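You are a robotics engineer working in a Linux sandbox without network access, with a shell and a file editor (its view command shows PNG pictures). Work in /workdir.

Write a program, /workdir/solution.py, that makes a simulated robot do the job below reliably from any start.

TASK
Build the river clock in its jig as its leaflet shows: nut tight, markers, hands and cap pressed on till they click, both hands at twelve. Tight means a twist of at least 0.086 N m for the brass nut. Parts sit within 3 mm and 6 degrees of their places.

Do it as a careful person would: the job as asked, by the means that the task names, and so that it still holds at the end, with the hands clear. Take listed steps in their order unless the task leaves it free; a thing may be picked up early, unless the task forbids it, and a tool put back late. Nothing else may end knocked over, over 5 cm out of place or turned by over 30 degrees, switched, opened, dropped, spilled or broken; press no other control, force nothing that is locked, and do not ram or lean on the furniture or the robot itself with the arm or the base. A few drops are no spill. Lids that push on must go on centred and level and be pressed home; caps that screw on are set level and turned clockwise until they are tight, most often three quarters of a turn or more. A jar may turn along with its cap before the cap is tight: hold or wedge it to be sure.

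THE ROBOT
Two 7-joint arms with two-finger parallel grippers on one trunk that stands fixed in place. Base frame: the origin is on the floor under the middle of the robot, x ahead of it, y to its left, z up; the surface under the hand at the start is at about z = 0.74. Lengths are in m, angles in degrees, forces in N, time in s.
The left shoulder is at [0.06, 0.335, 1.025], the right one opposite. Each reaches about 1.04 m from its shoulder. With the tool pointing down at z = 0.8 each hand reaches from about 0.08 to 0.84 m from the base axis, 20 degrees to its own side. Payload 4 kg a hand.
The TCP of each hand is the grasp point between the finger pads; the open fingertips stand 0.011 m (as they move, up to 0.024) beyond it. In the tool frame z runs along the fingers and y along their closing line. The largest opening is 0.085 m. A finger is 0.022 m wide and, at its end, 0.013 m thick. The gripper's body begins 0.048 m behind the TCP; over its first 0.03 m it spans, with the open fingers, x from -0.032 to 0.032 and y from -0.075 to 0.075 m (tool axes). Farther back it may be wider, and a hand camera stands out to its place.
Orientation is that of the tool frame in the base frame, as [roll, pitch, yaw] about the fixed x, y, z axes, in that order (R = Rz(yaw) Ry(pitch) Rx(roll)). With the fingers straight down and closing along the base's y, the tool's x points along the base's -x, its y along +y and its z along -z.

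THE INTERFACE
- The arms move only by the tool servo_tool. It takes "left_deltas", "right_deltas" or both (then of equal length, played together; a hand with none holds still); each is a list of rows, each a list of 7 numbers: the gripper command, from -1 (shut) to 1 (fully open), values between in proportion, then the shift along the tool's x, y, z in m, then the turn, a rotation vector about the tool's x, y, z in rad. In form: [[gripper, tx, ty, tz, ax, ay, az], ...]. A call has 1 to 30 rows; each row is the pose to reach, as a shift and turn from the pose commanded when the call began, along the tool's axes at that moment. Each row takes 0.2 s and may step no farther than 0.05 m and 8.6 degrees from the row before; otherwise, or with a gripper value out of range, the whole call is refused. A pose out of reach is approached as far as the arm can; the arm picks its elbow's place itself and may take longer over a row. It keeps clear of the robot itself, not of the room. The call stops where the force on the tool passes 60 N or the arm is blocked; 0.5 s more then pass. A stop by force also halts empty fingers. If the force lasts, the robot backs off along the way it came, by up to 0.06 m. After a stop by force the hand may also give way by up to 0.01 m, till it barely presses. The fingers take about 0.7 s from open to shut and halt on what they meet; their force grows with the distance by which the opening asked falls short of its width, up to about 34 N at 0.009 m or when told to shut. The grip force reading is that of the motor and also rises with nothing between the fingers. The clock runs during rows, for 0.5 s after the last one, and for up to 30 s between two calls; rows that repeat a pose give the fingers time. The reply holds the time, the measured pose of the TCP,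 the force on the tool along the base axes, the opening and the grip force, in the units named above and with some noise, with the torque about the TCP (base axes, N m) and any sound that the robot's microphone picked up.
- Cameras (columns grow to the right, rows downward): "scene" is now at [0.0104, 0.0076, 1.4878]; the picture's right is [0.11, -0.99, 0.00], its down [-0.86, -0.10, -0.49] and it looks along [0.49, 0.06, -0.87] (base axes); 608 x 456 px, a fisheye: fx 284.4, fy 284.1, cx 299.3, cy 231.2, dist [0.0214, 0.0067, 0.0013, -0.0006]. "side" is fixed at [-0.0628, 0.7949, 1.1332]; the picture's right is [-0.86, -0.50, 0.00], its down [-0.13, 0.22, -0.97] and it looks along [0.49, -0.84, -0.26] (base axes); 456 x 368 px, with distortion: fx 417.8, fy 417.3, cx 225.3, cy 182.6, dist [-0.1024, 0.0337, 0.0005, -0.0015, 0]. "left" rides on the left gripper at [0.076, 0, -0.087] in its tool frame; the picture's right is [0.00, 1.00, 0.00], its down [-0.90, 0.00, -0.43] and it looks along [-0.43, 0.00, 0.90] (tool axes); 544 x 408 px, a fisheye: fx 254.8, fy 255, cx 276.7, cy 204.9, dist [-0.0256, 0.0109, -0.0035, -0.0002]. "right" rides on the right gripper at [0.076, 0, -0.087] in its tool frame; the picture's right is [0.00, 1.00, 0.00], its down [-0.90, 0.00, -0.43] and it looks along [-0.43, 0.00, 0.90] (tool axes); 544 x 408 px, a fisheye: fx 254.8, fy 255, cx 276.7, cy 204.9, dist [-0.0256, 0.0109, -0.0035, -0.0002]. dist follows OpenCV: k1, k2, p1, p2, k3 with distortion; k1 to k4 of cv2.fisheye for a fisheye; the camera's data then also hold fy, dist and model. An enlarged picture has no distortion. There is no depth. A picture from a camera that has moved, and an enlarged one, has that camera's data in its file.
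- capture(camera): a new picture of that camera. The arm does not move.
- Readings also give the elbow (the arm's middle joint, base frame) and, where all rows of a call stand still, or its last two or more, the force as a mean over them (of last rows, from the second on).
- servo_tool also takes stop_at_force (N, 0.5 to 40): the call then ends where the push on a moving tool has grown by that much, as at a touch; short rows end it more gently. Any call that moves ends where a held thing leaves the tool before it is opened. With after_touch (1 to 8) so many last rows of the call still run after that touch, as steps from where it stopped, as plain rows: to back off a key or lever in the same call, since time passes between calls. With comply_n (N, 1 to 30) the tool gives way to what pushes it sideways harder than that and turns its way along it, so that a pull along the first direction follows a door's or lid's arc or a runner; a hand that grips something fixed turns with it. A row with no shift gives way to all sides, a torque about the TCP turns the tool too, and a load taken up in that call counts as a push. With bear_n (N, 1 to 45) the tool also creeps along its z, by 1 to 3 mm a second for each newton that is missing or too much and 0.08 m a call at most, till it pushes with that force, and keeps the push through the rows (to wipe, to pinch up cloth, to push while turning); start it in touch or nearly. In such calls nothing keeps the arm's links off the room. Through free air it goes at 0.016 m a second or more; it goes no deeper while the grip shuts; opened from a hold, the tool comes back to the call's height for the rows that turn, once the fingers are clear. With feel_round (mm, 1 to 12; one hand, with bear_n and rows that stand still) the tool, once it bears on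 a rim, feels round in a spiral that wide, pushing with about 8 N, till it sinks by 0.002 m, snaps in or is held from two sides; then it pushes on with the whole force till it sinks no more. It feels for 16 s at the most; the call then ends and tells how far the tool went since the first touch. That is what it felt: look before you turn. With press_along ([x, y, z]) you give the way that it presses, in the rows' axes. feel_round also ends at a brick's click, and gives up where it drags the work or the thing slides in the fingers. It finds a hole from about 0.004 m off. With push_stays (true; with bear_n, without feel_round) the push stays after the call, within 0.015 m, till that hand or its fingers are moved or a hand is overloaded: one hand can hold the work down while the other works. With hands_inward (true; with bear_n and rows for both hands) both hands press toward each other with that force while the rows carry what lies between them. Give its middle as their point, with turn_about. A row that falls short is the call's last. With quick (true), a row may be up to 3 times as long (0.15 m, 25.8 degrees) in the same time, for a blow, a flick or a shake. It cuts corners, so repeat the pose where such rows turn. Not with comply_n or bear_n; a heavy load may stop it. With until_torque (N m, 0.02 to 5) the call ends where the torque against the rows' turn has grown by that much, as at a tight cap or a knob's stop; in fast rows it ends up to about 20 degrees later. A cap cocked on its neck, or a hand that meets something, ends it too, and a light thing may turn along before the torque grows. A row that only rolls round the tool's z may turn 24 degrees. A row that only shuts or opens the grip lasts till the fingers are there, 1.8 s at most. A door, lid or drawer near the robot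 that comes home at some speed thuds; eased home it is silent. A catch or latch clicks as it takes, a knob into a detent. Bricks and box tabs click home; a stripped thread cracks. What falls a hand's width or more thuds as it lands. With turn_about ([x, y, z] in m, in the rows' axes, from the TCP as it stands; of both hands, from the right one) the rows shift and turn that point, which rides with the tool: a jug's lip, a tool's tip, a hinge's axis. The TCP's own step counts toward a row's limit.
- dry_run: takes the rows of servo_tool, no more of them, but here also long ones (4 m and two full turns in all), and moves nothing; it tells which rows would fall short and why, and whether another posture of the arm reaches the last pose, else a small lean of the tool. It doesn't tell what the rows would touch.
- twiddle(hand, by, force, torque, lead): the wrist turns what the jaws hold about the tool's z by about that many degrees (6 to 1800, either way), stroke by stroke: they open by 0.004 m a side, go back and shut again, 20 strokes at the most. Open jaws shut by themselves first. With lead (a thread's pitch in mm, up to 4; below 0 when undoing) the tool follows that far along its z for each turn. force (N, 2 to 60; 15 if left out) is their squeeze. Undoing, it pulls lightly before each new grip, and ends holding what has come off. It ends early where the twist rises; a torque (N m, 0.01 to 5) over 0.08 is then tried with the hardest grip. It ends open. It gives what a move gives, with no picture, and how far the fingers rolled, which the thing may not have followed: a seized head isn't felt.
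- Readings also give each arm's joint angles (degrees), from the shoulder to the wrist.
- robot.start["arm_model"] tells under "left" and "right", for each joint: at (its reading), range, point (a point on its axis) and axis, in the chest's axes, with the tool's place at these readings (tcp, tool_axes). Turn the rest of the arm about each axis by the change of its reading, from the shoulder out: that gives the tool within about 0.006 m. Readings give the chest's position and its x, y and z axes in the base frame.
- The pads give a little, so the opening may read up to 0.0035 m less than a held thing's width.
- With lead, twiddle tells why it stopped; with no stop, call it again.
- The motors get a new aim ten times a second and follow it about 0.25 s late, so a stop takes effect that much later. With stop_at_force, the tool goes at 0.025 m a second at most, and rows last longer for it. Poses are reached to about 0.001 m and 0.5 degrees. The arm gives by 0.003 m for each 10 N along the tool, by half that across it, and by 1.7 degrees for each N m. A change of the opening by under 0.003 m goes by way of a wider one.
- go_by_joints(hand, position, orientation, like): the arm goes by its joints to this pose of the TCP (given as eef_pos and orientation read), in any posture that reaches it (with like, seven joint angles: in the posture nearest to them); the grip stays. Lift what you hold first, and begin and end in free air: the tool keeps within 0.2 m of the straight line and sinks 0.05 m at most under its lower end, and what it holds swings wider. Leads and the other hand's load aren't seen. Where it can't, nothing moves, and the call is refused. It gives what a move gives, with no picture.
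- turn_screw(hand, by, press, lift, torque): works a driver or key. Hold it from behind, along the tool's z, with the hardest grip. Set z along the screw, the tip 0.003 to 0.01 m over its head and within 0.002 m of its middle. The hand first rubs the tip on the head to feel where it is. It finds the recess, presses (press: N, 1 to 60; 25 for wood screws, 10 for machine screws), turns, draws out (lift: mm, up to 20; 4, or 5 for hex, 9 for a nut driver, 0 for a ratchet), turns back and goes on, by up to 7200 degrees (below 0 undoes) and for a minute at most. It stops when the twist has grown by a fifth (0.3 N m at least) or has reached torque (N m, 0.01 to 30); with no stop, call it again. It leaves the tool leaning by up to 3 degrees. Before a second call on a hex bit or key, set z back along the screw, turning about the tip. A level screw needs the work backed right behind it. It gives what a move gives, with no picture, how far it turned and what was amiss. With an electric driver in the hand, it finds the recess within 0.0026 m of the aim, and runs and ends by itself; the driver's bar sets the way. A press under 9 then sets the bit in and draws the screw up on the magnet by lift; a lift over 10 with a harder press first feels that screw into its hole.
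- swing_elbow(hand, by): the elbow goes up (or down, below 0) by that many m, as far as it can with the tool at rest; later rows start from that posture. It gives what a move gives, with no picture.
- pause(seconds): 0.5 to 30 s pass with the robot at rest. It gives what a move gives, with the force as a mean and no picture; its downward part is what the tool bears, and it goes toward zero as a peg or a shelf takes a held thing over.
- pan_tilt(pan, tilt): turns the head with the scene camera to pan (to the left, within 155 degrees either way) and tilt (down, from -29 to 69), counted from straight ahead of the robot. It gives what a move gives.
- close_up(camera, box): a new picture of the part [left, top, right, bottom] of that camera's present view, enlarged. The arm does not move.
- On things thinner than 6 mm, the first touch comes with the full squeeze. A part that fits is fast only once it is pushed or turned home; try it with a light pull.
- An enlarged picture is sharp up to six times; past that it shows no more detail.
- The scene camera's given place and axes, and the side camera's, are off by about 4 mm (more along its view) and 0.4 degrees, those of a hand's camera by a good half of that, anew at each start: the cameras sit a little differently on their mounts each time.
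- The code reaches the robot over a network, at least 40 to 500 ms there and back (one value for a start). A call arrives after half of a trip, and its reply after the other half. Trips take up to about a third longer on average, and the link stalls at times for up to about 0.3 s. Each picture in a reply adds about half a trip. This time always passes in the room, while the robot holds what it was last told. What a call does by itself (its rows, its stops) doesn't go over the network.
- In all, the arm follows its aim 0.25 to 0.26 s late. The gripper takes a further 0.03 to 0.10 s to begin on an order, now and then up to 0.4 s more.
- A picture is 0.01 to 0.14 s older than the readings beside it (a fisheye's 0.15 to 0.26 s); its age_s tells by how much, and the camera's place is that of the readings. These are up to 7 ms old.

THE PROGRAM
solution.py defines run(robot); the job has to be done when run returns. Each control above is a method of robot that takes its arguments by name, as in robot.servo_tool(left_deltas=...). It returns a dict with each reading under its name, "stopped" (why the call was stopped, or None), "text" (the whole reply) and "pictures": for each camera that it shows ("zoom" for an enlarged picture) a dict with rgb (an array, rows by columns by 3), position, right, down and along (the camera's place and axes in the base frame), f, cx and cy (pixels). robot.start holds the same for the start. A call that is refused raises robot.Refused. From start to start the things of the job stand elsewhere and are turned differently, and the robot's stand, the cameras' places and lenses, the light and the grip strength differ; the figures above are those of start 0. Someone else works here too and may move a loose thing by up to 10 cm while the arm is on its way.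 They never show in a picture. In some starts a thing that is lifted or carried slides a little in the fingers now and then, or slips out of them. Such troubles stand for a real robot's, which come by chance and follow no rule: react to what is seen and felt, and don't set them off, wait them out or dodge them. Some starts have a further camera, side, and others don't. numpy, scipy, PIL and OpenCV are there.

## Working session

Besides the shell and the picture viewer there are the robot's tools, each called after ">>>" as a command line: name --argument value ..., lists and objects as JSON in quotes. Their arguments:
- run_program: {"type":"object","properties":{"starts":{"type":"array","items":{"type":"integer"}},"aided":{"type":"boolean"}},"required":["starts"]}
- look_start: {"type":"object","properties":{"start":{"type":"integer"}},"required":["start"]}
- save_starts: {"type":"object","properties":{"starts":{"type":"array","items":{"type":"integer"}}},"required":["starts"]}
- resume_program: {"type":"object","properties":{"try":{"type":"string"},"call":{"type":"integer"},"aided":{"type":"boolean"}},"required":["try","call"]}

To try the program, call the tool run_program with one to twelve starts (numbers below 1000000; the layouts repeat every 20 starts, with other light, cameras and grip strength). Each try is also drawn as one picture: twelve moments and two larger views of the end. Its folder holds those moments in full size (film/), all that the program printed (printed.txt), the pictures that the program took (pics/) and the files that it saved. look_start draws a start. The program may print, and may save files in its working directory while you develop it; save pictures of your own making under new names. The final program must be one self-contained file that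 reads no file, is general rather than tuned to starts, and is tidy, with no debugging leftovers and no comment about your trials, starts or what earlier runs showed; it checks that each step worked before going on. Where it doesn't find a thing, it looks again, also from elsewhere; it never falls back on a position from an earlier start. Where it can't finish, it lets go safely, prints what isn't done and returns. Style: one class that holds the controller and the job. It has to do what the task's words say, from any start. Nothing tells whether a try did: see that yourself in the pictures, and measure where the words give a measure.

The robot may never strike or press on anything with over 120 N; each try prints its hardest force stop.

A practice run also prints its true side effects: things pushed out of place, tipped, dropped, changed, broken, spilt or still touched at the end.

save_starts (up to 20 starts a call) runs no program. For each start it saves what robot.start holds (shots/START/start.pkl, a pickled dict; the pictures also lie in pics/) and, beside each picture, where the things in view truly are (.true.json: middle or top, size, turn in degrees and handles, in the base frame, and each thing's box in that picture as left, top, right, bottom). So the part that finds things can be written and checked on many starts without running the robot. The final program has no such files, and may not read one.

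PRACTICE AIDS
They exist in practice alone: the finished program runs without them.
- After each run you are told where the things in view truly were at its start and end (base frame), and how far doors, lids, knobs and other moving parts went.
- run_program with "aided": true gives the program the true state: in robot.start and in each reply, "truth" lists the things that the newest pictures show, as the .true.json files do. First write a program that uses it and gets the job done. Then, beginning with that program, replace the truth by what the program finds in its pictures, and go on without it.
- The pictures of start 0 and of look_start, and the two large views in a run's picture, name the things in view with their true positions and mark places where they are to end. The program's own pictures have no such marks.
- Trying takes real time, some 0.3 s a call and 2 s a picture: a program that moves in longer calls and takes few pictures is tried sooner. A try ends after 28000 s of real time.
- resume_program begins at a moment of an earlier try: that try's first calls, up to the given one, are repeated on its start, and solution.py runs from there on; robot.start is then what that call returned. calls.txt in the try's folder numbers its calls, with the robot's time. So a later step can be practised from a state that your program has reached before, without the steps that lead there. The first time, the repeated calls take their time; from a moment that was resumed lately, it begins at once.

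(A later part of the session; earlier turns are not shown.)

>>> run_program --starts '[1000,1005,1007,1009,31,33,35,37,32,34,36,38]'

```text
start 1000: the program ran to its end; ended at 1271 s after 545 calls; force stops 0; side effects: none; picture: runs/049_start1000/film.png
truly, at the start (base frame, m): clock movement middle [0.383, 0.292, 0.772], turned -68.0 degrees; river dial middle [0.568, 0.297, 0.799], turned -113.0 degrees; rubber washer middle [0.561, -0.071, 0.757], turned -88.0 degrees; steel washer middle [0.497, -0.074, 0.757], turned -88.0 degrees; brass hour marker middle [0.352, -0.143, 0.755], turned -88.0 degrees; maple hour marker middle [0.353, -0.181, 0.755], turned -88.0 degrees; maple hour marker middle [0.354, -0.219, 0.755], turned -88.0 degrees; brass hour marker middle [0.355, -0.257, 0.755], turned -88.0 degrees; maple hour marker middle [0.357, -0.295, 0.755], turned -88.0 degrees; maple hour marker middle [0.358, -0.333, 0.755], turned -88.0 degrees; brass hour marker middle [0.394, -0.142, 0.755], turned -88.0 degrees; maple hour marker middle [0.395, -0.18, 0.755], turned -88.0 degrees; maple hour marker middle [0.396, -0.218, 0.755], turned -88.0 degrees; brass hour marker middle [0.397, -0.256, 0.755], turned -88.0 degrees; maple hour marker middle [0.399, -0.294, 0.755], turned -88.0 degrees; maple hour marker middle [0.4, -0.331, 0.755], turned -88.0 degrees
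truly, at the end (base frame, m): clock movement middle [0.465, 0.071, 0.821], turned -90.0 degrees; river dial middle [0.471, 0.07, 0.817], turned -89.0 degrees; rubber washer middle [0.465, 0.071, 0.806], turned -113.0 degrees; steel washer middle [0.465, 0.07, 0.827], turned -110.0 degrees; brass hour marker middle [0.467, 0.007, 0.824], turned -88.0 degrees; maple hour marker middle [0.499, 0.016, 0.824], turned -86.0 degrees; maple hour marker middle [0.52, 0.102, 0.824], turned -85.0 degrees; brass hour marker middle [0.403, 0.068, 0.824], turned -75.0 degrees; maple hour marker middle [0.433, 0.124, 0.824], turned -83.0 degrees; maple hour marker middle [0.412, 0.037, 0.824], turned -88.0 degrees; brass hour marker middle [0.529, 0.071, 0.824], turned -88.0 degrees; maple hour marker middle [0.436, 0.015, 0.824], turned -86.0 degrees; maple hour marker middle [0.411, 0.1, 0.824], turned -83.0 degrees; brass hour marker middle [0.464, 0.133, 0.824], turned -128.0 degrees; maple hour marker middle [0.496, 0.125, 0.824], turned -88.0 degrees; maple hour marker middle [0.521, 0.04, 0.824], turned -87.0 degrees
marker 9: the right arm: stopped in row 8 (right hand): the held thing left the tool; the commanded pose is now the measured one
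The clock is built.
t 1270.6 calls 545

start 1005: the program ran to its end; ended at 1369 s after 521 calls; force stops 0; side effects: none; picture: runs/049_start1005/film.png
truly, at the start (base frame, m): clock movement middle [0.377, 0.261, 0.772], turned -109.0 degrees; river dial middle [0.549, 0.27, 0.799], turned -120.0 degrees; rubber washer middle [0.671, -0.151, 0.757], turned -113.0 degrees; steel washer middle [0.613, -0.126, 0.757], turned -113.0 degrees; brass hour marker middle [0.347, -0.093, 0.755], turned -77.0 degrees; maple hour marker middle [0.356, -0.13, 0.755], turned -77.0 degrees; maple hour marker middle [0.364, -0.167, 0.755], turned -77.0 degrees; brass hour marker middle [0.373, -0.204, 0.755], turned -77.0 degrees; maple hour marker middle [0.381, -0.241, 0.755], turned -77.0 degrees; maple hour marker middle [0.389, -0.278, 0.755], turned -77.0 degrees; brass hour marker middle [0.388, -0.083, 0.755], turned -77.0 degrees; maple hour marker middle [0.397, -0.12, 0.755], turned -77.0 degrees; maple hour marker middle [0.405, -0.157, 0.755], turned -77.0 degrees; brass hour marker middle [0.414, -0.194, 0.755], turned -77.0 degrees; maple hour marker middle [0.422, -0.232, 0.755], turned -77.0 degrees; maple hour marker middle [0.43, -0.269, 0.755], turned -77.0 degrees
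truly, at the end (base frame, m): clock movement middle [0.465, 0.07, 0.821], turned -90.0 degrees; river dial middle [0.471, 0.07, 0.817], turned -88.0 degrees; rubber washer middle [0.464, 0.07, 0.806], turned -149.0 degrees; steel washer middle [0.465, 0.07, 0.827], turned -148.0 degrees; brass hour marker middle [0.528, 0.072, 0.824], turned -78.0 degrees; maple hour marker middle [0.41, 0.099, 0.824], turned -78.0 degrees; maple hour marker middle [0.432, 0.123, 0.824], turned -82.0 degrees; brass hour marker middle [0.402, 0.067, 0.824], turned -77.0 degrees; maple hour marker middle [0.519, 0.103, 0.824], turned -77.0 degrees; maple hour marker middle [0.412, 0.036, 0.824], turned -78.0 degrees; brass hour marker middle [0.467, 0.006, 0.824], turned -77.0 degrees; maple hour marker middle [0.499, 0.016, 0.824], turned -78.0 degrees; maple hour marker middle [0.521, 0.04, 0.824], turned -77.0 degrees; brass hour marker middle [0.463, 0.132, 0.824], turned -77.0 degrees; maple hour marker middle [0.436, 0.014, 0.824], turned -79.0 degrees; maple hour marker middle [0.495, 0.125, 0.825], turned -75.0 degrees
movement: the left arm: stopped in row 6 (left hand): the held thing left the tool; the commanded pose is now the measured one
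movement: the left arm: stopped in row 10 (left hand): the held thing left the tool; the commanded pose is now the measured one
marker 8: the right arm: stopped in row 9 (right hand): the held thing left the tool; the commanded pose is now the measured one
The clock is built.
t 1369.2 calls 521

start 1007: the program ran to its end; ended at 1259 s after 584 calls; force stops 0; side effects: none; picture: runs/049_start1007/film.png
truly, at the start (base frame, m): clock movement middle [0.373, 0.249, 0.772], turned -77.0 degrees; river dial middle [0.552, 0.375, 0.799], turned -110.0 degrees; rubber washer middle [0.643, -0.115, 0.757], turned -101.0 degrees; steel washer middle [0.58, -0.103, 0.757], turned -101.0 degrees; brass hour marker middle [0.406, -0.086, 0.755], turned -99.0 degrees; maple hour marker middle [0.401, -0.123, 0.755], turned -99.0 degrees; maple hour marker middle [0.395, -0.161, 0.755], turned -99.0 degrees; brass hour marker middle [0.389, -0.199, 0.755], turned -99.0 degrees; maple hour marker middle [0.384, -0.236, 0.755], turned -99.0 degrees; maple hour marker middle [0.378, -0.274, 0.755], turned -99.0 degrees; brass hour marker middle [0.448, -0.092, 0.755], turned -99.0 degrees; maple hour marker middle [0.442, -0.13, 0.755], turned -99.0 degrees; maple hour marker middle [0.437, -0.167, 0.755], turned -99.0 degrees; brass hour marker middle [0.431, -0.205, 0.755], turned -99.0 degrees; maple hour marker middle [0.425, -0.242, 0.755], turned -99.0 degrees; maple hour marker middle [0.419, -0.28, 0.755], turned -99.0 degrees
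truly, at the end (base frame, m): clock movement middle [0.465, 0.07, 0.821], turned -90.0 degrees; river dial middle [0.471, 0.069, 0.817], turned -89.0 degrees; rubber washer middle [0.465, 0.07, 0.806], turned -131.0 degrees; steel washer middle [0.465, 0.069, 0.827], turned -95.0 degrees; brass hour marker middle [0.402, 0.068, 0.824], turned -99.0 degrees; maple hour marker middle [0.521, 0.038, 0.824], turned -100.0 degrees; maple hour marker middle [0.498, 0.015, 0.824], turned -102.0 degrees; brass hour marker middle [0.467, 0.006, 0.824], turned 140.0 degrees; maple hour marker middle [0.496, 0.124, 0.824], turned -97.0 degrees; maple hour marker middle [0.412, 0.036, 0.824], turned -98.0 degrees; brass hour marker middle [0.528, 0.07, 0.824], turned -101.0 degrees; maple hour marker middle [0.519, 0.102, 0.824], turned -100.0 degrees; maple hour marker middle [0.435, 0.014, 0.824], turned -98.0 degrees; brass hour marker middle [0.464, 0.132, 0.824], turned -98.0 degrees; maple hour marker middle [0.41, 0.099, 0.824], turned -100.0 degrees; maple hour marker middle [0.433, 0.123, 0.824], turned -98.0 degrees
marker 3: the right arm: stopped in row 16 (right hand): the held thing left the tool; the commanded pose is now the measured one
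The clock is built.
t 1258.8 calls 584

start 1009: the program ran to its end; ended at 1112 s after 508 calls; force stops 0; side effects: none; picture: runs/049_start1009/film.png
truly, at the start (base frame, m): clock movement middle [0.378, 0.217, 0.772], turned -106.0 degrees; river dial middle [0.572, 0.302, 0.799], turned -122.0 degrees; rubber washer middle [0.616, -0.14, 0.757], turned -83.0 degrees; steel washer middle [0.553, -0.148, 0.757], turned -83.0 degrees; brass hour marker middle [0.404, -0.128, 0.755], turned -90.0 degrees; maple hour marker middle [0.404, -0.166, 0.755], turned -90.0 degrees; maple hour marker middle [0.404, -0.204, 0.755], turned -90.0 degrees; brass hour marker middle [0.404, -0.242, 0.755], turned -90.0 degrees; maple hour marker middle [0.404, -0.28, 0.755], turned -90.0 degrees; maple hour marker middle [0.404, -0.318, 0.755], turned -90.0 degrees; brass hour marker middle [0.446, -0.128, 0.755], turned -90.0 degrees; maple hour marker middle [0.446, -0.166, 0.755], turned -90.0 degrees; maple hour marker middle [0.446, -0.204, 0.755], turned -90.0 degrees; brass hour marker middle [0.446, -0.242, 0.755], turned -90.0 degrees; maple hour marker middle [0.446, -0.28, 0.755], turned -90.0 degrees; maple hour marker middle [0.446, -0.318, 0.755], turned -90.0 degrees
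truly, at the end (base frame, m): clock movement middle [0.465, 0.071, 0.821], turned -90.0 degrees; river dial middle [0.47, 0.07, 0.817], turned -90.0 degrees; rubber washer middle [0.465, 0.07, 0.806], turned -117.0 degrees; steel washer middle [0.465, 0.071, 0.827], turned -112.0 degrees; brass hour marker middle [0.401, 0.07, 0.824], turned -90.0 degrees; maple hour marker middle [0.519, 0.102, 0.824], turned -91.0 degrees; maple hour marker middle [0.496, 0.016, 0.824], turned -90.0 degrees; brass hour marker middle [0.527, 0.07, 0.824], turned -91.0 degrees; maple hour marker middle [0.433, 0.016, 0.824], turned -90.0 degrees; maple hour marker middle [0.41, 0.039, 0.824], turned -89.0 degrees; brass hour marker middle [0.464, 0.007, 0.824], turned -90.0 degrees; maple hour marker middle [0.519, 0.039, 0.824], turned -90.0 degrees; maple hour marker middle [0.433, 0.125, 0.824], turned -78.0 degrees; brass hour marker middle [0.464, 0.133, 0.824], turned -89.0 degrees; maple hour marker middle [0.41, 0.102, 0.824], turned -75.0 degrees; maple hour marker middle [0.496, 0.125, 0.824], turned -89.0 degrees
marker 8: it slipped out of the fingers
The clock is built.
t 1112.0 calls 508

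start 31: the program ran to its end; ended at 1979 s after 1054 calls; force stops 0; side effects: none; picture: runs/049_start31/film.png
truly, at the start (base frame, m): clock movement middle [0.357, 0.216, 0.772], turned -95.0 degrees; river dial middle [0.495, 0.409, 0.799], turned -56.0 degrees; rubber washer middle [0.592, -0.105, 0.757], turned -90.0 degrees; steel washer middle [0.528, -0.105, 0.757], turned -90.0 degrees; brass hour marker middle [0.348, -0.141, 0.755], turned -69.0 degrees; maple hour marker middle [0.362, -0.176, 0.755], turned -69.0 degrees; maple hour marker middle [0.375, -0.212, 0.755], turned -69.0 degrees; brass hour marker middle [0.389, -0.247, 0.755], turned -69.0 degrees; maple hour marker middle [0.403, -0.283, 0.755], turned -69.0 degrees; maple hour marker middle [0.416, -0.318, 0.755], turned -69.0 degrees; brass hour marker middle [0.388, -0.126, 0.755], turned -69.0 degrees; maple hour marker middle [0.401, -0.161, 0.755], turned -69.0 degrees; maple hour marker middle [0.415, -0.197, 0.755], turned -69.0 degrees; brass hour marker middle [0.428, -0.232, 0.755], turned -69.0 degrees; maple hour marker middle [0.442, -0.268, 0.755], turned -69.0 degrees; maple hour marker middle [0.455, -0.303, 0.755], turned -69.0 degrees
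truly, at the end (base frame, m): clock movement middle [0.465, 0.07, 0.821], turned -90.0 degrees; river dial middle [0.471, 0.069, 0.817], turned -92.0 degrees; rubber washer middle [0.592, -0.105, 0.757], turned -90.0 degrees; steel washer middle [0.528, -0.105, 0.757], turned -90.0 degrees; brass hour marker middle [0.528, 0.066, 0.824], turned -26.0 degrees; maple hour marker middle [0.436, 0.125, 0.824], turned 53.0 degrees; maple hour marker middle [0.499, 0.122, 0.824], turned -129.0 degrees; brass hour marker middle [0.387, -0.248, 0.755], turned -69.0 degrees; maple hour marker middle [0.432, 0.016, 0.824], turned -60.0 degrees; maple hour marker middle [0.521, 0.098, 0.824], turned -147.0 degrees; brass hour marker middle [0.463, 0.006, 0.824], turned 171.0 degrees; maple hour marker middle [0.412, 0.103, 0.824], turned -72.0 degrees; maple hour marker middle [0.518, 0.035, 0.824], turned -99.0 degrees; brass hour marker middle [0.426, -0.233, 0.755], turned -69.0 degrees; maple hour marker middle [0.409, 0.04, 0.824], turned -58.0 degrees; maple hour marker middle [0.494, 0.013, 0.824], turned -87.0 degrees
marker 12: forced drop
marker 3: forced drop
marker 4: forced drop
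marker 5: forced drop
marker 5: it slipped out of the fingers
marker 7: forced drop
marker 7: the fingers missed it
marker 7: the fingers missed it
marker 7: the fingers missed it
marker 8: forced drop
marker 10: forced drop
marker 10: it didn't click
marker 11: forced drop
marker 1: forced drop
marker 2: forced drop
marker 2: it won't stand up
The clock is built.
t 1979.4 calls 1054

start 33: the program ran to its end; ended at 2054 s after 965 calls; force stops 0; side effects: none; picture: runs/049_start33/film.png
truly, at the start (base frame, m): clock movement middle [0.378, 0.235, 0.772], turned -112.0 degrees; river dial middle [0.557, 0.276, 0.799], turned -65.0 degrees; rubber washer middle [0.592, -0.092, 0.757], turned -82.0 degrees; steel washer middle [0.528, -0.1, 0.757], turned -82.0 degrees; brass hour marker middle [0.406, -0.098, 0.755], turned -97.0 degrees; maple hour marker middle [0.402, -0.135, 0.755], turned -97.0 degrees; maple hour marker middle [0.397, -0.173, 0.755], turned -97.0 degrees; brass hour marker middle [0.392, -0.211, 0.755], turned -97.0 degrees; maple hour marker middle [0.387, -0.249, 0.755], turned -97.0 degrees; maple hour marker middle [0.383, -0.286, 0.755], turned -97.0 degrees; brass hour marker middle [0.448, -0.103, 0.755], turned -97.0 degrees; maple hour marker middle [0.443, -0.141, 0.755], turned -97.0 degrees; maple hour marker middle [0.438, -0.178, 0.755], turned -97.0 degrees; brass hour marker middle [0.434, -0.216, 0.755], turned -97.0 degrees; maple hour marker middle [0.429, -0.254, 0.755], turned -97.0 degrees; maple hour marker middle [0.424, -0.291, 0.755], turned -97.0 degrees
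truly, at the end (base frame, m): clock movement middle [0.466, 0.071, 0.821], turned -90.0 degrees; river dial middle [0.472, 0.071, 0.817], turned -92.0 degrees; rubber washer middle [0.592, -0.092, 0.757], turned -82.0 degrees; steel washer middle [0.528, -0.1, 0.757], turned -82.0 degrees; brass hour marker middle [0.405, -0.098, 0.755], turned -98.0 degrees; maple hour marker middle [0.4, -0.136, 0.755], turned -98.0 degrees; maple hour marker middle [0.395, -0.173, 0.755], turned -104.0 degrees; brass hour marker middle [0.39, -0.211, 0.755], turned -98.0 degrees; maple hour marker middle [0.417, -0.025, 0.745], turned -150.0 degrees; maple hour marker middle [0.38, -0.287, 0.755], turned -98.0 degrees; brass hour marker middle [0.464, 0.009, 0.825], turned 79.0 degrees; maple hour marker middle [0.41, 0.042, 0.824], turned -98.0 degrees; maple hour marker middle [0.433, 0.018, 0.824], turned -150.0 degrees; brass hour marker middle [0.529, 0.069, 0.824], turned 96.0 degrees; maple hour marker middle [0.413, 0.105, 0.824], turned -98.0 degrees; maple hour marker middle [0.421, -0.292, 0.755], turned -98.0 degrees
marker 12: forced drop
marker 3: forced drop
marker 4: forced drop
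marker 4: the fingers missed it
marker 4: it won't stand up
marker 5: forced drop
marker 7: forced drop
marker 8: forced drop
marker 8: it isn't to be seen
marker 8: it isn't to be seen
marker 8: it isn't to be seen
marker 8: it isn't to be seen
marker 8: it isn't to be seen
marker 8: it isn't to be seen
SKIPPED marker 8
Not done: marker 10, marker 11, marker 1, marker 2
t 2054.1 calls 965

start 35: the program ran to its end; ended at 2037 s after 1044 calls; force stops 0; side effects: none; picture: runs/049_start35/film.png
truly, at the start (base frame, m): clock movement middle [0.385, 0.257, 0.772], turned -57.0 degrees; river dial middle [0.547, 0.289, 0.799], turned -98.0 degrees; rubber washer middle [0.609, -0.132, 0.757], turned -91.0 degrees; steel washer middle [0.545, -0.131, 0.757], turned -91.0 degrees; brass hour marker middle [0.371, -0.111, 0.755], turned -80.0 degrees; maple hour marker middle [0.377, -0.148, 0.755], turned -80.0 degrees; maple hour marker middle [0.384, -0.186, 0.755], turned -80.0 degrees; brass hour marker middle [0.39, -0.223, 0.755], turned -80.0 degrees; maple hour marker middle [0.396, -0.261, 0.755], turned -80.0 degrees; maple hour marker middle [0.403, -0.298, 0.755], turned -80.0 degrees; brass hour marker middle [0.412, -0.104, 0.755], turned -80.0 degrees; maple hour marker middle [0.419, -0.141, 0.755], turned -80.0 degrees; maple hour marker middle [0.425, -0.179, 0.755], turned -80.0 degrees; brass hour marker middle [0.431, -0.216, 0.755], turned -80.0 degrees; maple hour marker middle [0.438, -0.253, 0.755], turned -80.0 degrees; maple hour marker middle [0.444, -0.291, 0.755], turned -80.0 degrees
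truly, at the end (base frame, m): clock movement middle [0.466, 0.071, 0.821], turned -90.0 degrees; river dial middle [0.472, 0.072, 0.817], turned -88.0 degrees; rubber washer middle [0.609, -0.132, 0.757], turned -91.0 degrees; steel washer middle [0.545, -0.131, 0.757], turned -91.0 degrees; brass hour marker middle [0.37, -0.111, 0.755], turned -80.0 degrees; maple hour marker middle [0.412, 0.039, 0.824], turned -83.0 degrees; maple hour marker middle [0.383, -0.185, 0.755], turned -80.0 degrees; brass hour marker middle [0.389, -0.223, 0.755], turned -80.0 degrees; maple hour marker middle [0.411, 0.102, 0.824], turned 96.0 degrees; maple hour marker middle [0.403, -0.298, 0.755], turned -80.0 degrees; brass hour marker middle [0.468, 0.009, 0.824], turned -81.0 degrees; maple hour marker middle [0.436, 0.016, 0.824], turned -77.0 degrees; maple hour marker middle [0.496, 0.127, 0.824], turned -71.0 degrees; brass hour marker middle [0.529, 0.074, 0.824], turned 41.0 degrees; maple hour marker middle [0.433, 0.125, 0.824], turned 61.0 degrees; maple hour marker middle [0.444, -0.29, 0.755], turned -80.0 degrees
marker 12: forced drop
marker 12: it won't stand up
marker 3: forced drop
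marker 3: the fingers missed it
marker 3: it won't stand up
marker 4: forced drop
marker 5: forced drop
marker 7: forced drop
marker 8: forced drop
marker 8: it won't stand up
marker 10: forced drop
marker 10: it won't stand up
Not done: marker 11, marker 1, marker 2
t 2037.1 calls 1044

start 37: the program ran to its end; ended at 1986 s after 899 calls; force stops 0; side effects: none; picture: runs/049_start37/film.png
truly, at the start (base frame, m): clock movement middle [0.405, 0.287, 0.772], turned -104.0 degrees; river dial middle [0.596, 0.347, 0.799], turned -96.0 degrees; rubber washer middle [0.622, -0.071, 0.757], turned -95.0 degrees; steel washer middle [0.558, -0.065, 0.757], turned -95.0 degrees; brass hour marker middle [0.411, -0.068, 0.755], turned -97.0 degrees; maple hour marker middle [0.406, -0.105, 0.755], turned -97.0 degrees; maple hour marker middle [0.401, -0.143, 0.755], turned -97.0 degrees; brass hour marker middle [0.396, -0.181, 0.755], turned -97.0 degrees; maple hour marker middle [0.391, -0.218, 0.755], turned -97.0 degrees; maple hour marker middle [0.387, -0.256, 0.755], turned -97.0 degrees; brass hour marker middle [0.453, -0.073, 0.755], turned -97.0 degrees; maple hour marker middle [0.448, -0.111, 0.755], turned -97.0 degrees; maple hour marker middle [0.443, -0.148, 0.755], turned -97.0 degrees; brass hour marker middle [0.438, -0.186, 0.755], turned -97.0 degrees; maple hour marker middle [0.433, -0.224, 0.755], turned -97.0 degrees; maple hour marker middle [0.428, -0.261, 0.755], turned -97.0 degrees
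truly, at the end (base frame, m): clock movement middle [0.466, 0.071, 0.822], turned -90.0 degrees; river dial middle [0.472, 0.072, 0.817], turned -89.0 degrees; rubber washer middle [0.622, -0.071, 0.757], turned -95.0 degrees; steel washer middle [0.558, -0.065, 0.757], turned -95.0 degrees; brass hour marker middle [0.529, 0.072, 0.824], turned -111.0 degrees; maple hour marker middle [0.412, 0.04, 0.824], turned 29.0 degrees; maple hour marker middle [0.399, -0.156, 0.755], turned -108.0 degrees; brass hour marker middle [0.394, -0.193, 0.755], turned -99.0 degrees; maple hour marker middle [0.52, 0.104, 0.824], turned -106.0 degrees; maple hour marker middle [0.497, 0.127, 0.824], turned -102.0 degrees; brass hour marker middle [0.467, 0.009, 0.824], turned 50.0 degrees; maple hour marker middle [0.411, 0.103, 0.824], turned -156.0 degrees; maple hour marker middle [0.442, -0.163, 0.755], turned -99.0 degrees; brass hour marker middle [0.436, -0.2, 0.755], turned -99.0 degrees; maple hour marker middle [0.435, 0.017, 0.824], turned -31.0 degrees; maple hour marker middle [0.434, 0.126, 0.824], turned -147.0 degrees
movement: it slipped out of the fingers
movement: it has to be gripped anew on the bench
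marker 12: forced drop
marker 3: forced drop
marker 3: it won't stand up
marker 4: forced drop
marker 5: forced drop
marker 7: forced drop
marker 8: forced drop
marker 8: the fingers missed it
marker 10: forced drop
marker 11: forced drop
marker 11: the fingers missed it
Not done: marker 1, marker 2
t 1986.0 calls 899

start 32: the program ran to its end; ended at 2439 s after 772 calls; force stops 0; side effects: none; picture: runs/049_start32/film.png
truly, at the start (base frame, m): clock movement middle [0.372, 0.211, 0.772], turned -83.0 degrees; river dial middle [0.563, 0.255, 0.799], turned -96.0 degrees; rubber washer middle [0.576, -0.135, 0.757], turned -89.0 degrees; steel washer middle [0.512, -0.137, 0.757], turned -89.0 degrees; brass hour marker middle [0.355, -0.109, 0.755], turned -95.0 degrees; maple hour marker middle [0.352, -0.146, 0.755], turned -95.0 degrees; maple hour marker middle [0.349, -0.184, 0.755], turned -95.0 degrees; brass hour marker middle [0.346, -0.222, 0.755], turned -95.0 degrees; maple hour marker middle [0.343, -0.26, 0.755], turned -95.0 degrees; maple hour marker middle [0.34, -0.298, 0.755], turned -95.0 degrees; brass hour marker middle [0.397, -0.112, 0.755], turned -95.0 degrees; maple hour marker middle [0.394, -0.15, 0.755], turned -95.0 degrees; maple hour marker middle [0.391, -0.188, 0.755], turned -95.0 degrees; brass hour marker middle [0.388, -0.226, 0.755], turned -95.0 degrees; maple hour marker middle [0.385, -0.264, 0.755], turned -95.0 degrees; maple hour marker middle [0.382, -0.301, 0.755], turned -95.0 degrees
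truly, at the end (base frame, m): clock movement middle [0.466, 0.07, 0.821], turned -90.0 degrees; river dial middle [0.471, 0.069, 0.817], turned -93.0 degrees; rubber washer middle [0.576, -0.135, 0.757], turned -89.0 degrees; steel washer middle [0.512, -0.137, 0.757], turned -89.0 degrees; brass hour marker middle [0.528, 0.066, 0.824], turned -102.0 degrees; maple hour marker middle [0.494, 0.013, 0.824], turned -97.0 degrees; maple hour marker middle [0.437, 0.125, 0.824], turned -101.0 degrees; brass hour marker middle [0.469, 0.132, 0.824], turned -98.0 degrees; maple hour marker middle [0.409, 0.04, 0.824], turned -101.0 degrees; maple hour marker middle [0.5, 0.122, 0.824], turned -101.0 degrees; brass hour marker middle [0.462, 0.006, 0.824], turned -100.0 degrees; maple hour marker middle [0.521, 0.098, 0.824], turned -101.0 degrees; maple hour marker middle [0.431, 0.016, 0.824], turned -98.0 degrees; brass hour marker middle [0.403, 0.072, 0.824], turned -99.0 degrees; maple hour marker middle [0.413, 0.103, 0.824], turned -101.0 degrees; maple hour marker middle [0.518, 0.035, 0.824], turned -99.0 degrees
hour hand: forced drop
hour hand: forced drop
hour hand: the fingers met something on their way down
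hour hand: the fingers met something on their way down
hour hand: the fingers met something on their way down
hour hand: the fingers met something on their way down
hour hand: the fingers met something on their way down
SKIPPED hour hand
minute hand: forced drop
minute hand: forced drop
minute hand: it isn't to be seen
minute hand: it isn't to be seen
minute hand: it isn't to be seen
minute hand: it isn't to be seen
minute hand: it isn't to be seen
SKIPPED minute hand
Not done: cap, hand check
t 2438.5 calls 772

start 34: the program ran to its end; ended at 2632 s after 1180 calls; force stops 0; side effects: none; picture: runs/049_start34/film.png
truly, at the start (base frame, m): clock movement middle [0.4, 0.274, 0.772], turned -72.0 degrees; river dial middle [0.581, 0.38, 0.799], turned -113.0 degrees; rubber washer middle [0.623, -0.151, 0.757], turned -100.0 degrees; steel washer middle [0.56, -0.141, 0.757], turned -100.0 degrees; brass hour marker middle [0.369, -0.153, 0.755], turned -79.0 degrees; maple hour marker middle [0.376, -0.191, 0.755], turned -79.0 degrees; maple hour marker middle [0.383, -0.228, 0.755], turned -79.0 degrees; brass hour marker middle [0.391, -0.265, 0.755], turned -79.0 degrees; maple hour marker middle [0.398, -0.302, 0.755], turned -79.0 degrees; maple hour marker middle [0.406, -0.34, 0.755], turned -79.0 degrees; brass hour marker middle [0.41, -0.145, 0.755], turned -79.0 degrees; maple hour marker middle [0.417, -0.182, 0.755], turned -79.0 degrees; maple hour marker middle [0.425, -0.22, 0.755], turned -79.0 degrees; brass hour marker middle [0.432, -0.257, 0.755], turned -79.0 degrees; maple hour marker middle [0.439, -0.294, 0.755], turned -79.0 degrees; maple hour marker middle [0.447, -0.332, 0.755], turned -79.0 degrees
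truly, at the end (base frame, m): clock movement middle [0.466, 0.07, 0.822], turned -90.0 degrees; river dial middle [0.472, 0.071, 0.817], turned -85.0 degrees; rubber washer middle [0.629, -0.154, 0.757], turned -100.0 degrees; steel washer middle [0.566, -0.142, 0.757], turned -101.0 degrees; brass hour marker middle [0.53, 0.076, 0.824], turned -76.0 degrees; maple hour marker middle [0.524, 0.043, 0.824], turned -76.0 degrees; maple hour marker middle [0.431, 0.122, 0.824], turned -76.0 degrees; brass hour marker middle [0.461, 0.133, 0.825], turned -76.0 degrees; maple hour marker middle [0.44, 0.013, 0.824], turned -76.0 degrees; maple hour marker middle [0.493, 0.127, 0.824], turned -71.0 degrees; brass hour marker middle [0.472, 0.007, 0.824], turned -76.0 degrees; maple hour marker middle [0.415, 0.034, 0.824], turned -75.0 degrees; maple hour marker middle [0.518, 0.106, 0.825], turned -74.0 degrees; brass hour marker middle [0.404, 0.064, 0.824], turned -76.0 degrees; maple hour marker middle [0.41, 0.097, 0.824], turned -75.0 degrees; maple hour marker middle [0.503, 0.018, 0.824], turned -76.0 degrees
hour hand: forced drop
hour hand: forced drop
minute hand: forced drop
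minute hand: forced drop
cap: forced drop
cap: it won't stand up
cap: forced drop
cap: it isn't to be seen
cap: the fingers missed it
cap: it won't stand up
Not done: hand check
t 2632.1 calls 1180

start 36: the program ran to its end; ended at 1693 s after 728 calls; force stops 0; side effects: none; picture: runs/049_start36/film.png
truly, at the start (base frame, m): clock movement middle [0.387, 0.275, 0.772], turned -66.0 degrees; river dial middle [0.551, 0.352, 0.799], turned -69.0 degrees; rubber washer middle [0.589, -0.083, 0.757], turned -85.0 degrees; steel washer middle [0.525, -0.089, 0.757], turned -85.0 degrees; brass hour marker middle [0.402, -0.118, 0.755], turned -103.0 degrees; maple hour marker middle [0.393, -0.155, 0.755], turned -103.0 degrees; maple hour marker middle [0.384, -0.192, 0.755], turned -103.0 degrees; brass hour marker middle [0.375, -0.229, 0.755], turned -103.0 degrees; maple hour marker middle [0.367, -0.266, 0.755], turned -103.0 degrees; maple hour marker middle [0.358, -0.303, 0.755], turned -103.0 degrees; brass hour marker middle [0.443, -0.128, 0.755], turned -103.0 degrees; maple hour marker middle [0.434, -0.165, 0.755], turned -103.0 degrees; maple hour marker middle [0.425, -0.202, 0.755], turned -103.0 degrees; brass hour marker middle [0.416, -0.239, 0.755], turned -103.0 degrees; maple hour marker middle [0.407, -0.276, 0.755], turned -103.0 degrees; maple hour marker middle [0.399, -0.313, 0.755], turned -103.0 degrees
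truly, at the end (base frame, m): clock movement middle [0.466, 0.07, 0.821], turned -90.0 degrees; river dial middle [0.472, 0.07, 0.817], turned -92.0 degrees; rubber washer middle [0.589, -0.083, 0.757], turned -85.0 degrees; steel washer middle [0.526, -0.09, 0.757], turned -84.0 degrees; brass hour marker middle [0.529, 0.068, 0.824], turned -103.0 degrees; maple hour marker middle [0.411, 0.04, 0.824], turned -104.0 degrees; maple hour marker middle [0.52, 0.037, 0.824], turned -103.0 degrees; brass hour marker middle [0.403, 0.072, 0.824], turned -83.0 degrees; maple hour marker middle [0.436, 0.125, 0.824], turned -103.0 degrees; maple hour marker middle [0.433, 0.016, 0.824], turned -104.0 degrees; brass hour marker middle [0.464, 0.007, 0.824], turned -104.0 degrees; maple hour marker middle [0.522, 0.1, 0.824], turned -102.0 degrees; maple hour marker middle [0.496, 0.014, 0.824], turned -102.0 degrees; brass hour marker middle [0.468, 0.133, 0.825], turned -103.0 degrees; maple hour marker middle [0.499, 0.124, 0.824], turned -102.0 degrees; maple hour marker middle [0.413, 0.103, 0.824], turned -105.0 degrees
marker 6: it slipped out of the fingers
hour hand: forced drop
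hour hand: forced drop
minute hand: forced drop
minute hand: forced drop
cap: forced drop
cap: forced drop
cap: the fingers met something on their way down
The clock is built.
t 1692.9 calls 728

start 38: the program ran to its end; ended at 2015 s after 942 calls; force stops 0; side effects: none; picture: runs/049_start38/film.png
truly, at the start (base frame, m): clock movement middle [0.459, 0.226, 0.772], turned -125.0 degrees; river dial middle [0.507, 0.406, 0.799], turned -69.0 degrees; rubber washer middle [0.574, -0.116, 0.757], turned -91.0 degrees; steel washer middle [0.51, -0.115, 0.757], turned -91.0 degrees; brass hour marker middle [0.395, -0.133, 0.755], turned -92.0 degrees; maple hour marker middle [0.394, -0.171, 0.755], turned -92.0 degrees; maple hour marker middle [0.392, -0.208, 0.755], turned -92.0 degrees; brass hour marker middle [0.391, -0.246, 0.755], turned -92.0 degrees; maple hour marker middle [0.39, -0.284, 0.755], turned -92.0 degrees; maple hour marker middle [0.389, -0.322, 0.755], turned -92.0 degrees; brass hour marker middle [0.437, -0.134, 0.755], turned -92.0 degrees; maple hour marker middle [0.436, -0.172, 0.755], turned -92.0 degrees; maple hour marker middle [0.434, -0.21, 0.755], turned -92.0 degrees; brass hour marker middle [0.433, -0.248, 0.755], turned -92.0 degrees; maple hour marker middle [0.432, -0.286, 0.755], turned -92.0 degrees; maple hour marker middle [0.431, -0.324, 0.755], turned -92.0 degrees
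truly, at the end (base frame, m): clock movement middle [0.465, 0.071, 0.821], turned -90.0 degrees; river dial middle [0.472, 0.071, 0.817], turned -86.0 degrees; rubber washer middle [0.574, -0.119, 0.757], turned -91.0 degrees; steel washer middle [0.51, -0.118, 0.757], turned -91.0 degrees; brass hour marker middle [0.47, 0.008, 0.824], turned -87.0 degrees; maple hour marker middle [0.523, 0.043, 0.824], turned -87.0 degrees; maple hour marker middle [0.494, 0.128, 0.825], turned -91.0 degrees; brass hour marker middle [0.403, 0.067, 0.824], turned -88.0 degrees; maple hour marker middle [0.414, 0.036, 0.824], turned -90.0 degrees; maple hour marker middle [0.501, 0.019, 0.824], turned -89.0 degrees; brass hour marker middle [0.529, 0.075, 0.824], turned -88.0 degrees; maple hour marker middle [0.431, 0.124, 0.824], turned -96.0 degrees; maple hour marker middle [0.438, 0.015, 0.825], turned -89.0 degrees; brass hour marker middle [0.462, 0.134, 0.824], turned -87.0 degrees; maple hour marker middle [0.41, 0.099, 0.824], turned -92.0 degrees; maple hour marker middle [0.519, 0.106, 0.825], turned -90.0 degrees
hour hand: forced drop
hour hand: the fingers met something on their way down
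hour hand: the fingers met something on their way down
hour hand: the fingers met something on their way down
hour hand: the fingers met something on their way down
hour hand: forced drop
hour hand: the fingers missed it
SKIPPED hour hand
minute hand: forced drop
minute hand: the fingers missed it
minute hand: the fingers met something on their way down
minute hand: the fingers met something on their way down
minute hand: the fingers met something on their way down
minute hand: the fingers met something on their way down
minute hand: the fingers met something on their way down
SKIPPED minute hand
cap: forced drop
cap: it won't stand up
cap: it won't stand up
cap: forced drop
Not done: hand check
t 2014.8 calls 942
```

```bash
cd /workdir; cat dev/tr.sh; grep -c "leant on" runs/049_*/trace.txt; grep -n "== step\|!!" runs/049_start32/trace.txt | tail -22; grep -n "== step\|!!" runs/049_start38/trace.txt | tail -26
```

```text
#!/bin/bash
# tr.sh run first_step last_step [width]
sed -n "/== step $2 /,/== step $3 /p" /workdir/runs/$1/trace.txt | sed 's/_c<//; s/stopped in row/row/; s/(right hand)://; s/the right tool went since the first touch/went/; s/ 180.0,/ 180,/; s/RuntimeError//' | grep -v -E "CHANGES|park|^[0-9]+ t[0-9.]+ (rise|anchor|lean)[ <]|settle[<a-z_]* r \[[-0-9. ]* 9[0-9][0-9]\.[0-9]\]" | cut -c1-${4:-150}
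runs/049_start1000/trace.txt:0
runs/049_start1005/trace.txt:0
runs/049_start1007/trace.txt:0
runs/049_start1009/trace.txt:0
runs/049_start31/trace.txt:0
runs/049_start32/trace.txt:0
runs/049_start33/trace.txt:0
runs/049_start34/trace.txt:0
runs/049_start35/trace.txt:0
runs/049_start36/trace.txt:0
runs/049_start37/trace.txt:0
runs/049_start38/trace.txt:0
238:== step 14 marker 11 after call 258
252:== step 15 marker 1 after call 274
269:== step 16 marker 2 after call 295
283:== step 17 dial check after call 311
287:== step 18 hour hand after call 315
298:!!  hour hand RuntimeError('forced drop')
317:!!  hour hand RuntimeError('forced drop')
330:!!  hour hand RuntimeError('the fingers met something on their way down')
339:!!  hour hand RuntimeError('the fingers met something on their way down')
347:!!  hour hand RuntimeError('the fingers met something on their way down')
357:!!  hour hand RuntimeError('the fingers met something on their way down')
365:!!  hour hand RuntimeError('the fingers met something on their way down')
366:== step 19 minute hand after call 389
376:!!  minute hand RuntimeError('forced drop')
397:!!  minute hand RuntimeError('forced drop')
453:!!  minute hand RuntimeError("it isn't to be seen")
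512:!!  minute hand RuntimeError("it isn't to be seen")
562:!!  minute hand RuntimeError("it isn't to be seen")
620:!!  minute hand RuntimeError("it isn't to be seen")
675:!!  minute hand RuntimeError("it isn't to be seen")
676:== step 20 clearing the right hand after call 771
678:== step 21 clearing the left hand after call 772
270:== step 15 marker 1 after call 307
292:== step 16 marker 2 after call 337
311:== step 17 dial check after call 360
315:== step 18 hour hand after call 364
326:!!  hour hand RuntimeError('forced drop')
338:!!  hour hand RuntimeError('the fingers met something on their way down')
348:!!  hour hand RuntimeError('the fingers met something on their way down')
356:!!  hour hand RuntimeError('the fingers met something on their way down')
364:!!  hour hand RuntimeError('the fingers met something on their way down')
399:!!  hour hand RuntimeError('forced drop')
430:!!  hour hand RuntimeError('the fingers missed it')
431:== step 19 minute hand after call 481
443:!!  minute hand RuntimeError('forced drop')
485:!!  minute hand RuntimeError('the fingers missed it')
494:!!  minute hand RuntimeError('the fingers met something on their way down')
503:!!  minute hand RuntimeError('the fingers met something on their way down')
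513:!!  minute hand RuntimeError('the fingers met something on their way down')
523:!!  minute hand RuntimeError('the fingers met something on their way down')
533:!!  minute hand RuntimeError('the fingers met something on their way down')
534:== step 20 cap after call 586
545:!!  cap RuntimeError('forced drop')
668:!!  cap RuntimeError("it won't stand up")
783:!!  cap RuntimeError("it won't stand up")
819:!!  cap RuntimeError('forced drop')
855:== step 21 clearing the right hand after call 939
858:== step 22 clearing the left hand after call 942
```

```bash
cd /workdir; awk '/== step 18 /,/== step 19 /' runs/049_start32/trace.txt | grep -v "^[0-9]* t[0-9.]* \(rise\|settle<travel\|lean\|park\)" | cut -c1-210 | head -120
```

```text
== step 18 hour hand after call 315
    FIT#73 see<grasp score 0.64 at [516.9 -261.2 756.0] yaw 1.6 d [3.9 0.8 0.0] 1.6
318 t669.8 settle<descend r [516.9 -261.4 781.7] 180.0,0.1,1.4 F[0.7 -0.6 -0.2] op24.6
319 t671.1 grip<take r [517.0 -261.3 781.9] 180.0,0.0,1.4 F[0.3 0.6 0.1] op13.7
322 t677.9 settle<bring r [479.4 -26.9 889.2] 180.0,0.0,-1.3 F[0.3 0.8 0.1] op13.7
    DROP at [463.7 70.5 890.9]
323 t680.6 settle<bring r [464.4 69.5 890.0] 180.0,0.0,-1.4 F[-0.6 0.3 0.3] op21.2
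326 t684.3 grip<settle r [464.2 70.4 910.8] 180.0,0.0,-1.4 F[-0.5 -0.4 -0.3] op0.2
!!  hour hand RuntimeError('forced drop')
    CHANGES [507.0 164.2] [524.7 138.4] [487.3 132.3] [440.0 148.5] [505.0 134.0]
    CHANGES [532.4 91.7] [507.0 164.3] [585.5 63.0] [521.8 136.2] [484.4 126.9] [507.0 -22.9] [577.9 99.6] [506.6 -5.3]
    CHANGES [507.9 -23.3] [506.8 -5.6] [541.0 8.0] [713.5 -422.0] [715.0 -440.0] [471.0 9.5]
    TUMBLED#0 HOUR ev 300 score 0.79 guess [478.2 82.9 832.0] at [486.2 87.8 827.0] yaw 316 tilt 0
    PLAN cost 33 yaw -44 lean -0 later 0 tips [475.0 98.6 826.0] plain True ground 0.826
    FIT#74 see<grasp score 0.66 at [475.4 96.7 826.0] yaw -42.6 d [0.4 -1.9 0.0] 1.4
338 t717.7 settle<descend r [475.7 97.1 851.4] 180.1,0.0,-42.6 F[0.1 -0.4 0.4] op18.8
339 t719.0 grip<take r [475.7 97.0 851.4] 180.1,-0.1,-42.6 F[-0.2 0.2 -0.1] op13.5
    DROP at [467.6 79.2 890.4]
342 t723.7 settle<bring r [462.9 70.1 891.0] 179.7,0.0,-1.3 F[0.8 -0.7 0.5] op21.0
345 t727.4 grip<settle r [462.3 72.2 910.2] 179.7,0.0,-1.4 F[1.1 0.5 -0.5] op0.0
!!  hour hand RuntimeError('forced drop')
    CHANGES [507.0 164.2] [524.7 138.4] [487.0 132.5] [505.0 134.0]
    CHANGES [530.0 86.5] [507.1 164.2] [584.6 63.4] [522.4 136.6] [484.4 126.9] [507.0 -23.0] [577.8 99.9] [506.4 -5.3]
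    CHANGES [693.6 -425.8] [507.9 -23.3] [662.5 -429.5] [506.8 -5.3] [541.0 8.0] [688.0 -454.0] [471.0 9.5]
    TUMBLED#1 HOUR ev 294 score 0.76 guess [476.1 78.2 832.0] at [480.2 79.9 829.9] yaw 336 tilt 0
    PLAN cost 56 yaw -24 lean -0 later 0 tips [466.0 86.2 826.0] plain True ground 0.826
    FIT#75 see<grasp score 0.65 at [465.6 85.4 826.0] yaw -21.7 d [-0.4 -0.8 0.0] 2.3
357 t760.4 settle<descend r [465.3 86.1 877.8] 180.1,0.1,-22.3 F[0.6 0.2 0.1] op25.0 stopped in row 2 (right hand): touch
!!  hour hand RuntimeError('the fingers met something on their way down')
    TUMBLED#2 HOUR ev 273 score 0.69 guess [480.2 79.9 829.9] at [481.1 78.5 827.3] yaw 340 tilt 0
    PLAN cost 90 yaw -5 lean -0 later 0 tips [470.0 83.5 826.0] plain False ground 0.826
365 t786.3 pick_up<retrieve r [470.0 83.6 877.0] 179.8,-0.2,-5.0 F[-0.3 -0.8 1.5] op24.7 stopped in row 11 (right hand): touch
366 t788.0 pick_up<retrieve r [470.9 82.4 921.5] 179.9,-0.3,-5.0 F[-0.4 0.3 -0.1] op24.7
!!  hour hand RuntimeError('the fingers met something on their way down')
    TUMBLED#3 HOUR ev 272 score 0.71 guess [481.1 78.5 827.3] at [481.0 79.4 826.9] yaw 336 tilt 0
    PLAN cost 110 yaw -9 lean -0 later 0 tips [459.9 86.8 826.0] plain False ground 0.826
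372 t816.3 pick_up<retrieve r [460.5 87.8 877.0] 180.1,0.3,-8.9 F[-1.0 -0.4 1.2] op24.9 stopped in row 11 (right hand): touch
373 t818.0 pick_up<retrieve r [459.0 85.2 920.2] 180.2,0.3,-8.9 F[-0.6 0.2 -0.1] op24.9
!!  hour hand RuntimeError('the fingers met something on their way down')
    TUMBLED#4 HOUR ev 274 score 0.71 guess [481.0 79.4 826.9] at [479.8 78.8 830.5] yaw 336 tilt 0
    PLAN cost 105 yaw -24 lean -0 later 0 tips [465.6 85.1 826.0] plain True ground 0.826
381 t851.9 pick_up<retrieve r [464.7 83.7 876.9] 180.3,-0.2,-24.1 F[-0.6 0.1 1.0] op24.9 stopped in row 11 (right hand): touch
382 t853.7 pick_up<retrieve r [466.2 84.8 920.4] 180.3,-0.1,-24.1 F[-0.7 0.7 0.3] op24.9
!!  hour hand RuntimeError('the fingers met something on their way down')
    TUMBLED#5 HOUR ev 292 score 0.75 guess [479.8 78.8 830.5] at [481.2 80.1 828.6] yaw 340 tilt 0
    PLAN cost 97 yaw -35 lean -0 later 0 tips [466.6 85.4 826.0] plain False ground 0.826
388 t878.3 pick_up<retrieve r [467.5 86.5 877.1] 179.8,0.2,-35.0 F[-1.0 -1.2 1.3] op24.7 stopped in row 11 (right hand): touch
389 t880.0 pick_up<retrieve r [466.2 84.9 920.4] 179.9,0.2,-35.0 F[-0.1 0.2 0.5] op24.7
!!  hour hand RuntimeError('the fingers met something on their way down')
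== step 19 minute hand after call 389
```

```bash
cd /workdir; sed -n 366,470p runs/049_start32/trace.txt | grep -v "^[0-9]* t[0-9.]* \(rise\|settle<travel\|lean\|park\)" | cut -c1-170 | head -70
```

```text
== step 19 minute hand after call 389
    FIT#76 see<grasp score 0.64 at [518.1 -314.3 756.0] yaw 1.6 d [4.5 -0.8 0.0] 1.6
392 t887.8 settle<descend r [517.0 -315.8 781.7] 180.1,0.3,1.6 F[-0.1 -1.1 0.1] op24.7
393 t889.1 grip<take r [517.2 -315.3 782.1] 180.1,0.2,1.6 F[0.2 0.2 -0.1] op13.8
    DROP at [498.9 -181.5 796.1]
396 t894.4 settle<bring r [491.9 -123.7 796.5] 179.7,0.0,-0.5 F[0.5 0.7 0.0] op21.3
399 t898.0 grip<settle r [492.1 -124.6 816.0] 179.8,0.0,-0.4 F[0.4 0.0 0.3] op0.1
!!  minute hand RuntimeError('forced drop')
    CHANGES [507.1 164.2] [524.7 138.5] [487.3 132.3] [505.5 134.0]
    CHANGES [530.7 87.0] [507.1 164.2] [584.6 63.4] [522.2 136.0] [484.4 126.9] [507.1 -22.2] [578.0 99.9] [554.1 128.2]
    CHANGES [508.4 -163.6] [507.7 -22.2] [503.7 -5.0] [712.5 -423.5] [541.5 8.0] [656.5 -428.5] [687.5 -453.5] [666.5 -437.5]
    TUMBLED#6 MINUTE ev 336 score 0.77 guess [509.1 -163.8 755.0] at [513.2 -161.4 751.4] yaw 14 tilt 0
    PLAN cost 29 yaw 14 lean -0 later 0 tips [491.4 -166.8 748.0] plain True ground 0.748
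    FIT#77 see<grasp score 0.60 at [492.9 -166.3 748.0] yaw 13.4 d [1.5 0.5 0.0] -0.6
412 t933.0 settle<descend r [493.4 -167.1 771.7] 180.1,0.1,13.2 F[0.3 0.0 0.1] op18.5
414 t936.0 settle<descend r [492.2 -166.6 772.8] 180.1,0.1,13.2 F[0.0 -0.1 -0.3] op18.5
416 t938.9 settle<descend r [492.5 -166.1 774.1] 180.1,0.1,13.2 F[-0.1 0.0 -0.4] op18.5
417 t940.1 grip<take r [492.6 -166.1 774.2] 180.1,0.0,13.2 F[-0.4 0.2 -1.2] op13.8
    DROP at [463.3 70.5 891.2]
420 t947.9 settle<bring r [463.9 71.5 890.7] 179.9,0.1,-1.3 F[0.1 -0.4 -0.5] op21.6
423 t951.6 grip<settle r [462.4 70.6 911.6] 179.9,0.1,-1.3 F[-0.9 1.0 -0.1] op0.0
!!  minute hand RuntimeError('forced drop')
    CHANGES [507.0 164.2] [524.8 137.8] [487.3 132.3] [505.0 134.0]
    CHANGES [507.3 163.8] [584.6 63.4] [484.4 126.9] [507.0 -22.9] [552.5 130.5] [503.4 -5.2] [541.0 8.0] [571.2 29.8]
    CHANGES [694.5 -430.6] [750.2 -426.7] [507.6 -22.3] [503.7 -5.0] [657.5 -429.5] [541.5 8.0] [666.5 -437.0] [688.0 -452.0]
    TUMBLED#7 MINUTE ev -76 score 0.18 guess [513.1 -23.2 747.0] at [512.1 -9.6 742.5] yaw 196 tilt 36
    TUMBLED#8 MINUTE ev 32 score 0.19 guess [485.9 7.8 832.0] at [467.2 9.6 797.5] yaw 84 tilt -18
    TUMBLED#9 MINUTE ev 96 score 0.35 guess [486.0 70.0 847.4] at [487.1 76.8 834.0] yaw 336 tilt -18
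    TUMBLED#10 MINUTE ev -63 score -0.01 guess [536.0 -313.5 759.2] at [545.5 -318.1 763.7] yaw 108 tilt -42
    TUMBLED#11 MINUTE ev 49 score 0.31 guess [435.2 114.4 832.0] at [466.4 107.2 830.0] yaw 90 tilt -6
    TUMBLED#12 MINUTE ev -28 score 0.18 guess [455.8 147.5 832.0] at [468.4 125.0 831.8] yaw 86 tilt -3
    CHANGES [483.1 33.9] [415.8 190.5] [532.8 125.4] [305.3 -222.6] [297.1 -263.0] [318.9 -124.9] [385.5 177.5] [298.1 -92.9]
    TUMBLED#13 MINUTE ev 58 score 0.35 guess [442.5 103.7 832.0] at [467.7 106.4 822.4] yaw 86 tilt 12
    TUMBLED#14 MINUTE ev -12 score 0.18 guess [531.2 54.3 832.0] at [502.0 64.0 843.8] yaw 130 tilt 36
    TUMBLED#15 MINUTE ev -28 score 0.18 guess [497.6 3.5 832.0] at [503.3 30.2 818.7] yaw 62 tilt 30
    TUMBLED#16 MINUTE ev -33 score 0.17 guess [522.3 24.4 832.0] at [493.8 30.9 812.0] yaw 94 tilt 36
    TUMBLED#17 MINUTE ev -32 score 0.18 guess [419.4 93.8 832.0] at [408.9 81.6 826.1] yaw 264 tilt 3
    TUMBLED#18 MINUTE ev -30 score 0.18 guess [411.4 60.7 833.0] at [404.3 55.1 842.4] yaw 274 tilt -42
    CHANGES [304.6 135.7] [417.4 -41.0] [509.9 55.4] [349.8 69.7] [471.0 136.0] [349.0 152.5] [494.2 17.6] [348.3 177.0]
    TUMBLED#19 MINUTE ev 2 score 0.12 guess [465.3 -14.2 832.0] at [455.1 15.3 809.8] yaw 258 tilt -42
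    TUMBLED#20 MINUTE ev 134 score 0.32 guess [470.8 68.2 837.0] at [479.0 81.2 835.1] yaw 334 tilt 24
    TUMBLED#21 MINUTE ev 46 score 0.28 guess [506.0 120.1 832.0] at [488.8 98.9 829.6] yaw 344 tilt 3
!!  minute hand RuntimeError("it isn't to be seen")
    CHANGES [507.1 164.2] [524.9 138.2] [487.3 132.3] [505.0 134.0]
    CHANGES [507.3 163.8] [584.7 63.8] [484.8 126.8] [507.0 -22.9] [552.5 130.5] [541.0 8.0] [572.3 29.5] [509.0 -7.0]
    CHANGES [507.7 -21.8] [503.4 -5.4] [541.0 8.0] [713.0 -423.0] [656.2 -429.0] [686.5 -453.5] [667.0 -437.0] [471.0 9.5]
    TUMBLED#22 MINUTE ev -75 score 0.18 guess [513.1 -23.3 747.0] at [512.4 -12.4 775.6] yaw 200 tilt -42
    TUMBLED#23 MINUTE ev 1 score 0.21 guess [485.9 7.8 832.0] at [486.0 2.4 837.6] yaw 254 tilt 42
    TUMBLED#24 MINUTE ev 159 score 0.40 guess [486.0 70.0 847.4] at [484.7 77.6 822.0] yaw 336 tilt 18
    TUMBLED#25 MINUTE ev -58 score -0.00 guess [536.0 -313.5 759.2] at [517.5 -323.3 756.6] yaw 86 tilt -42
```

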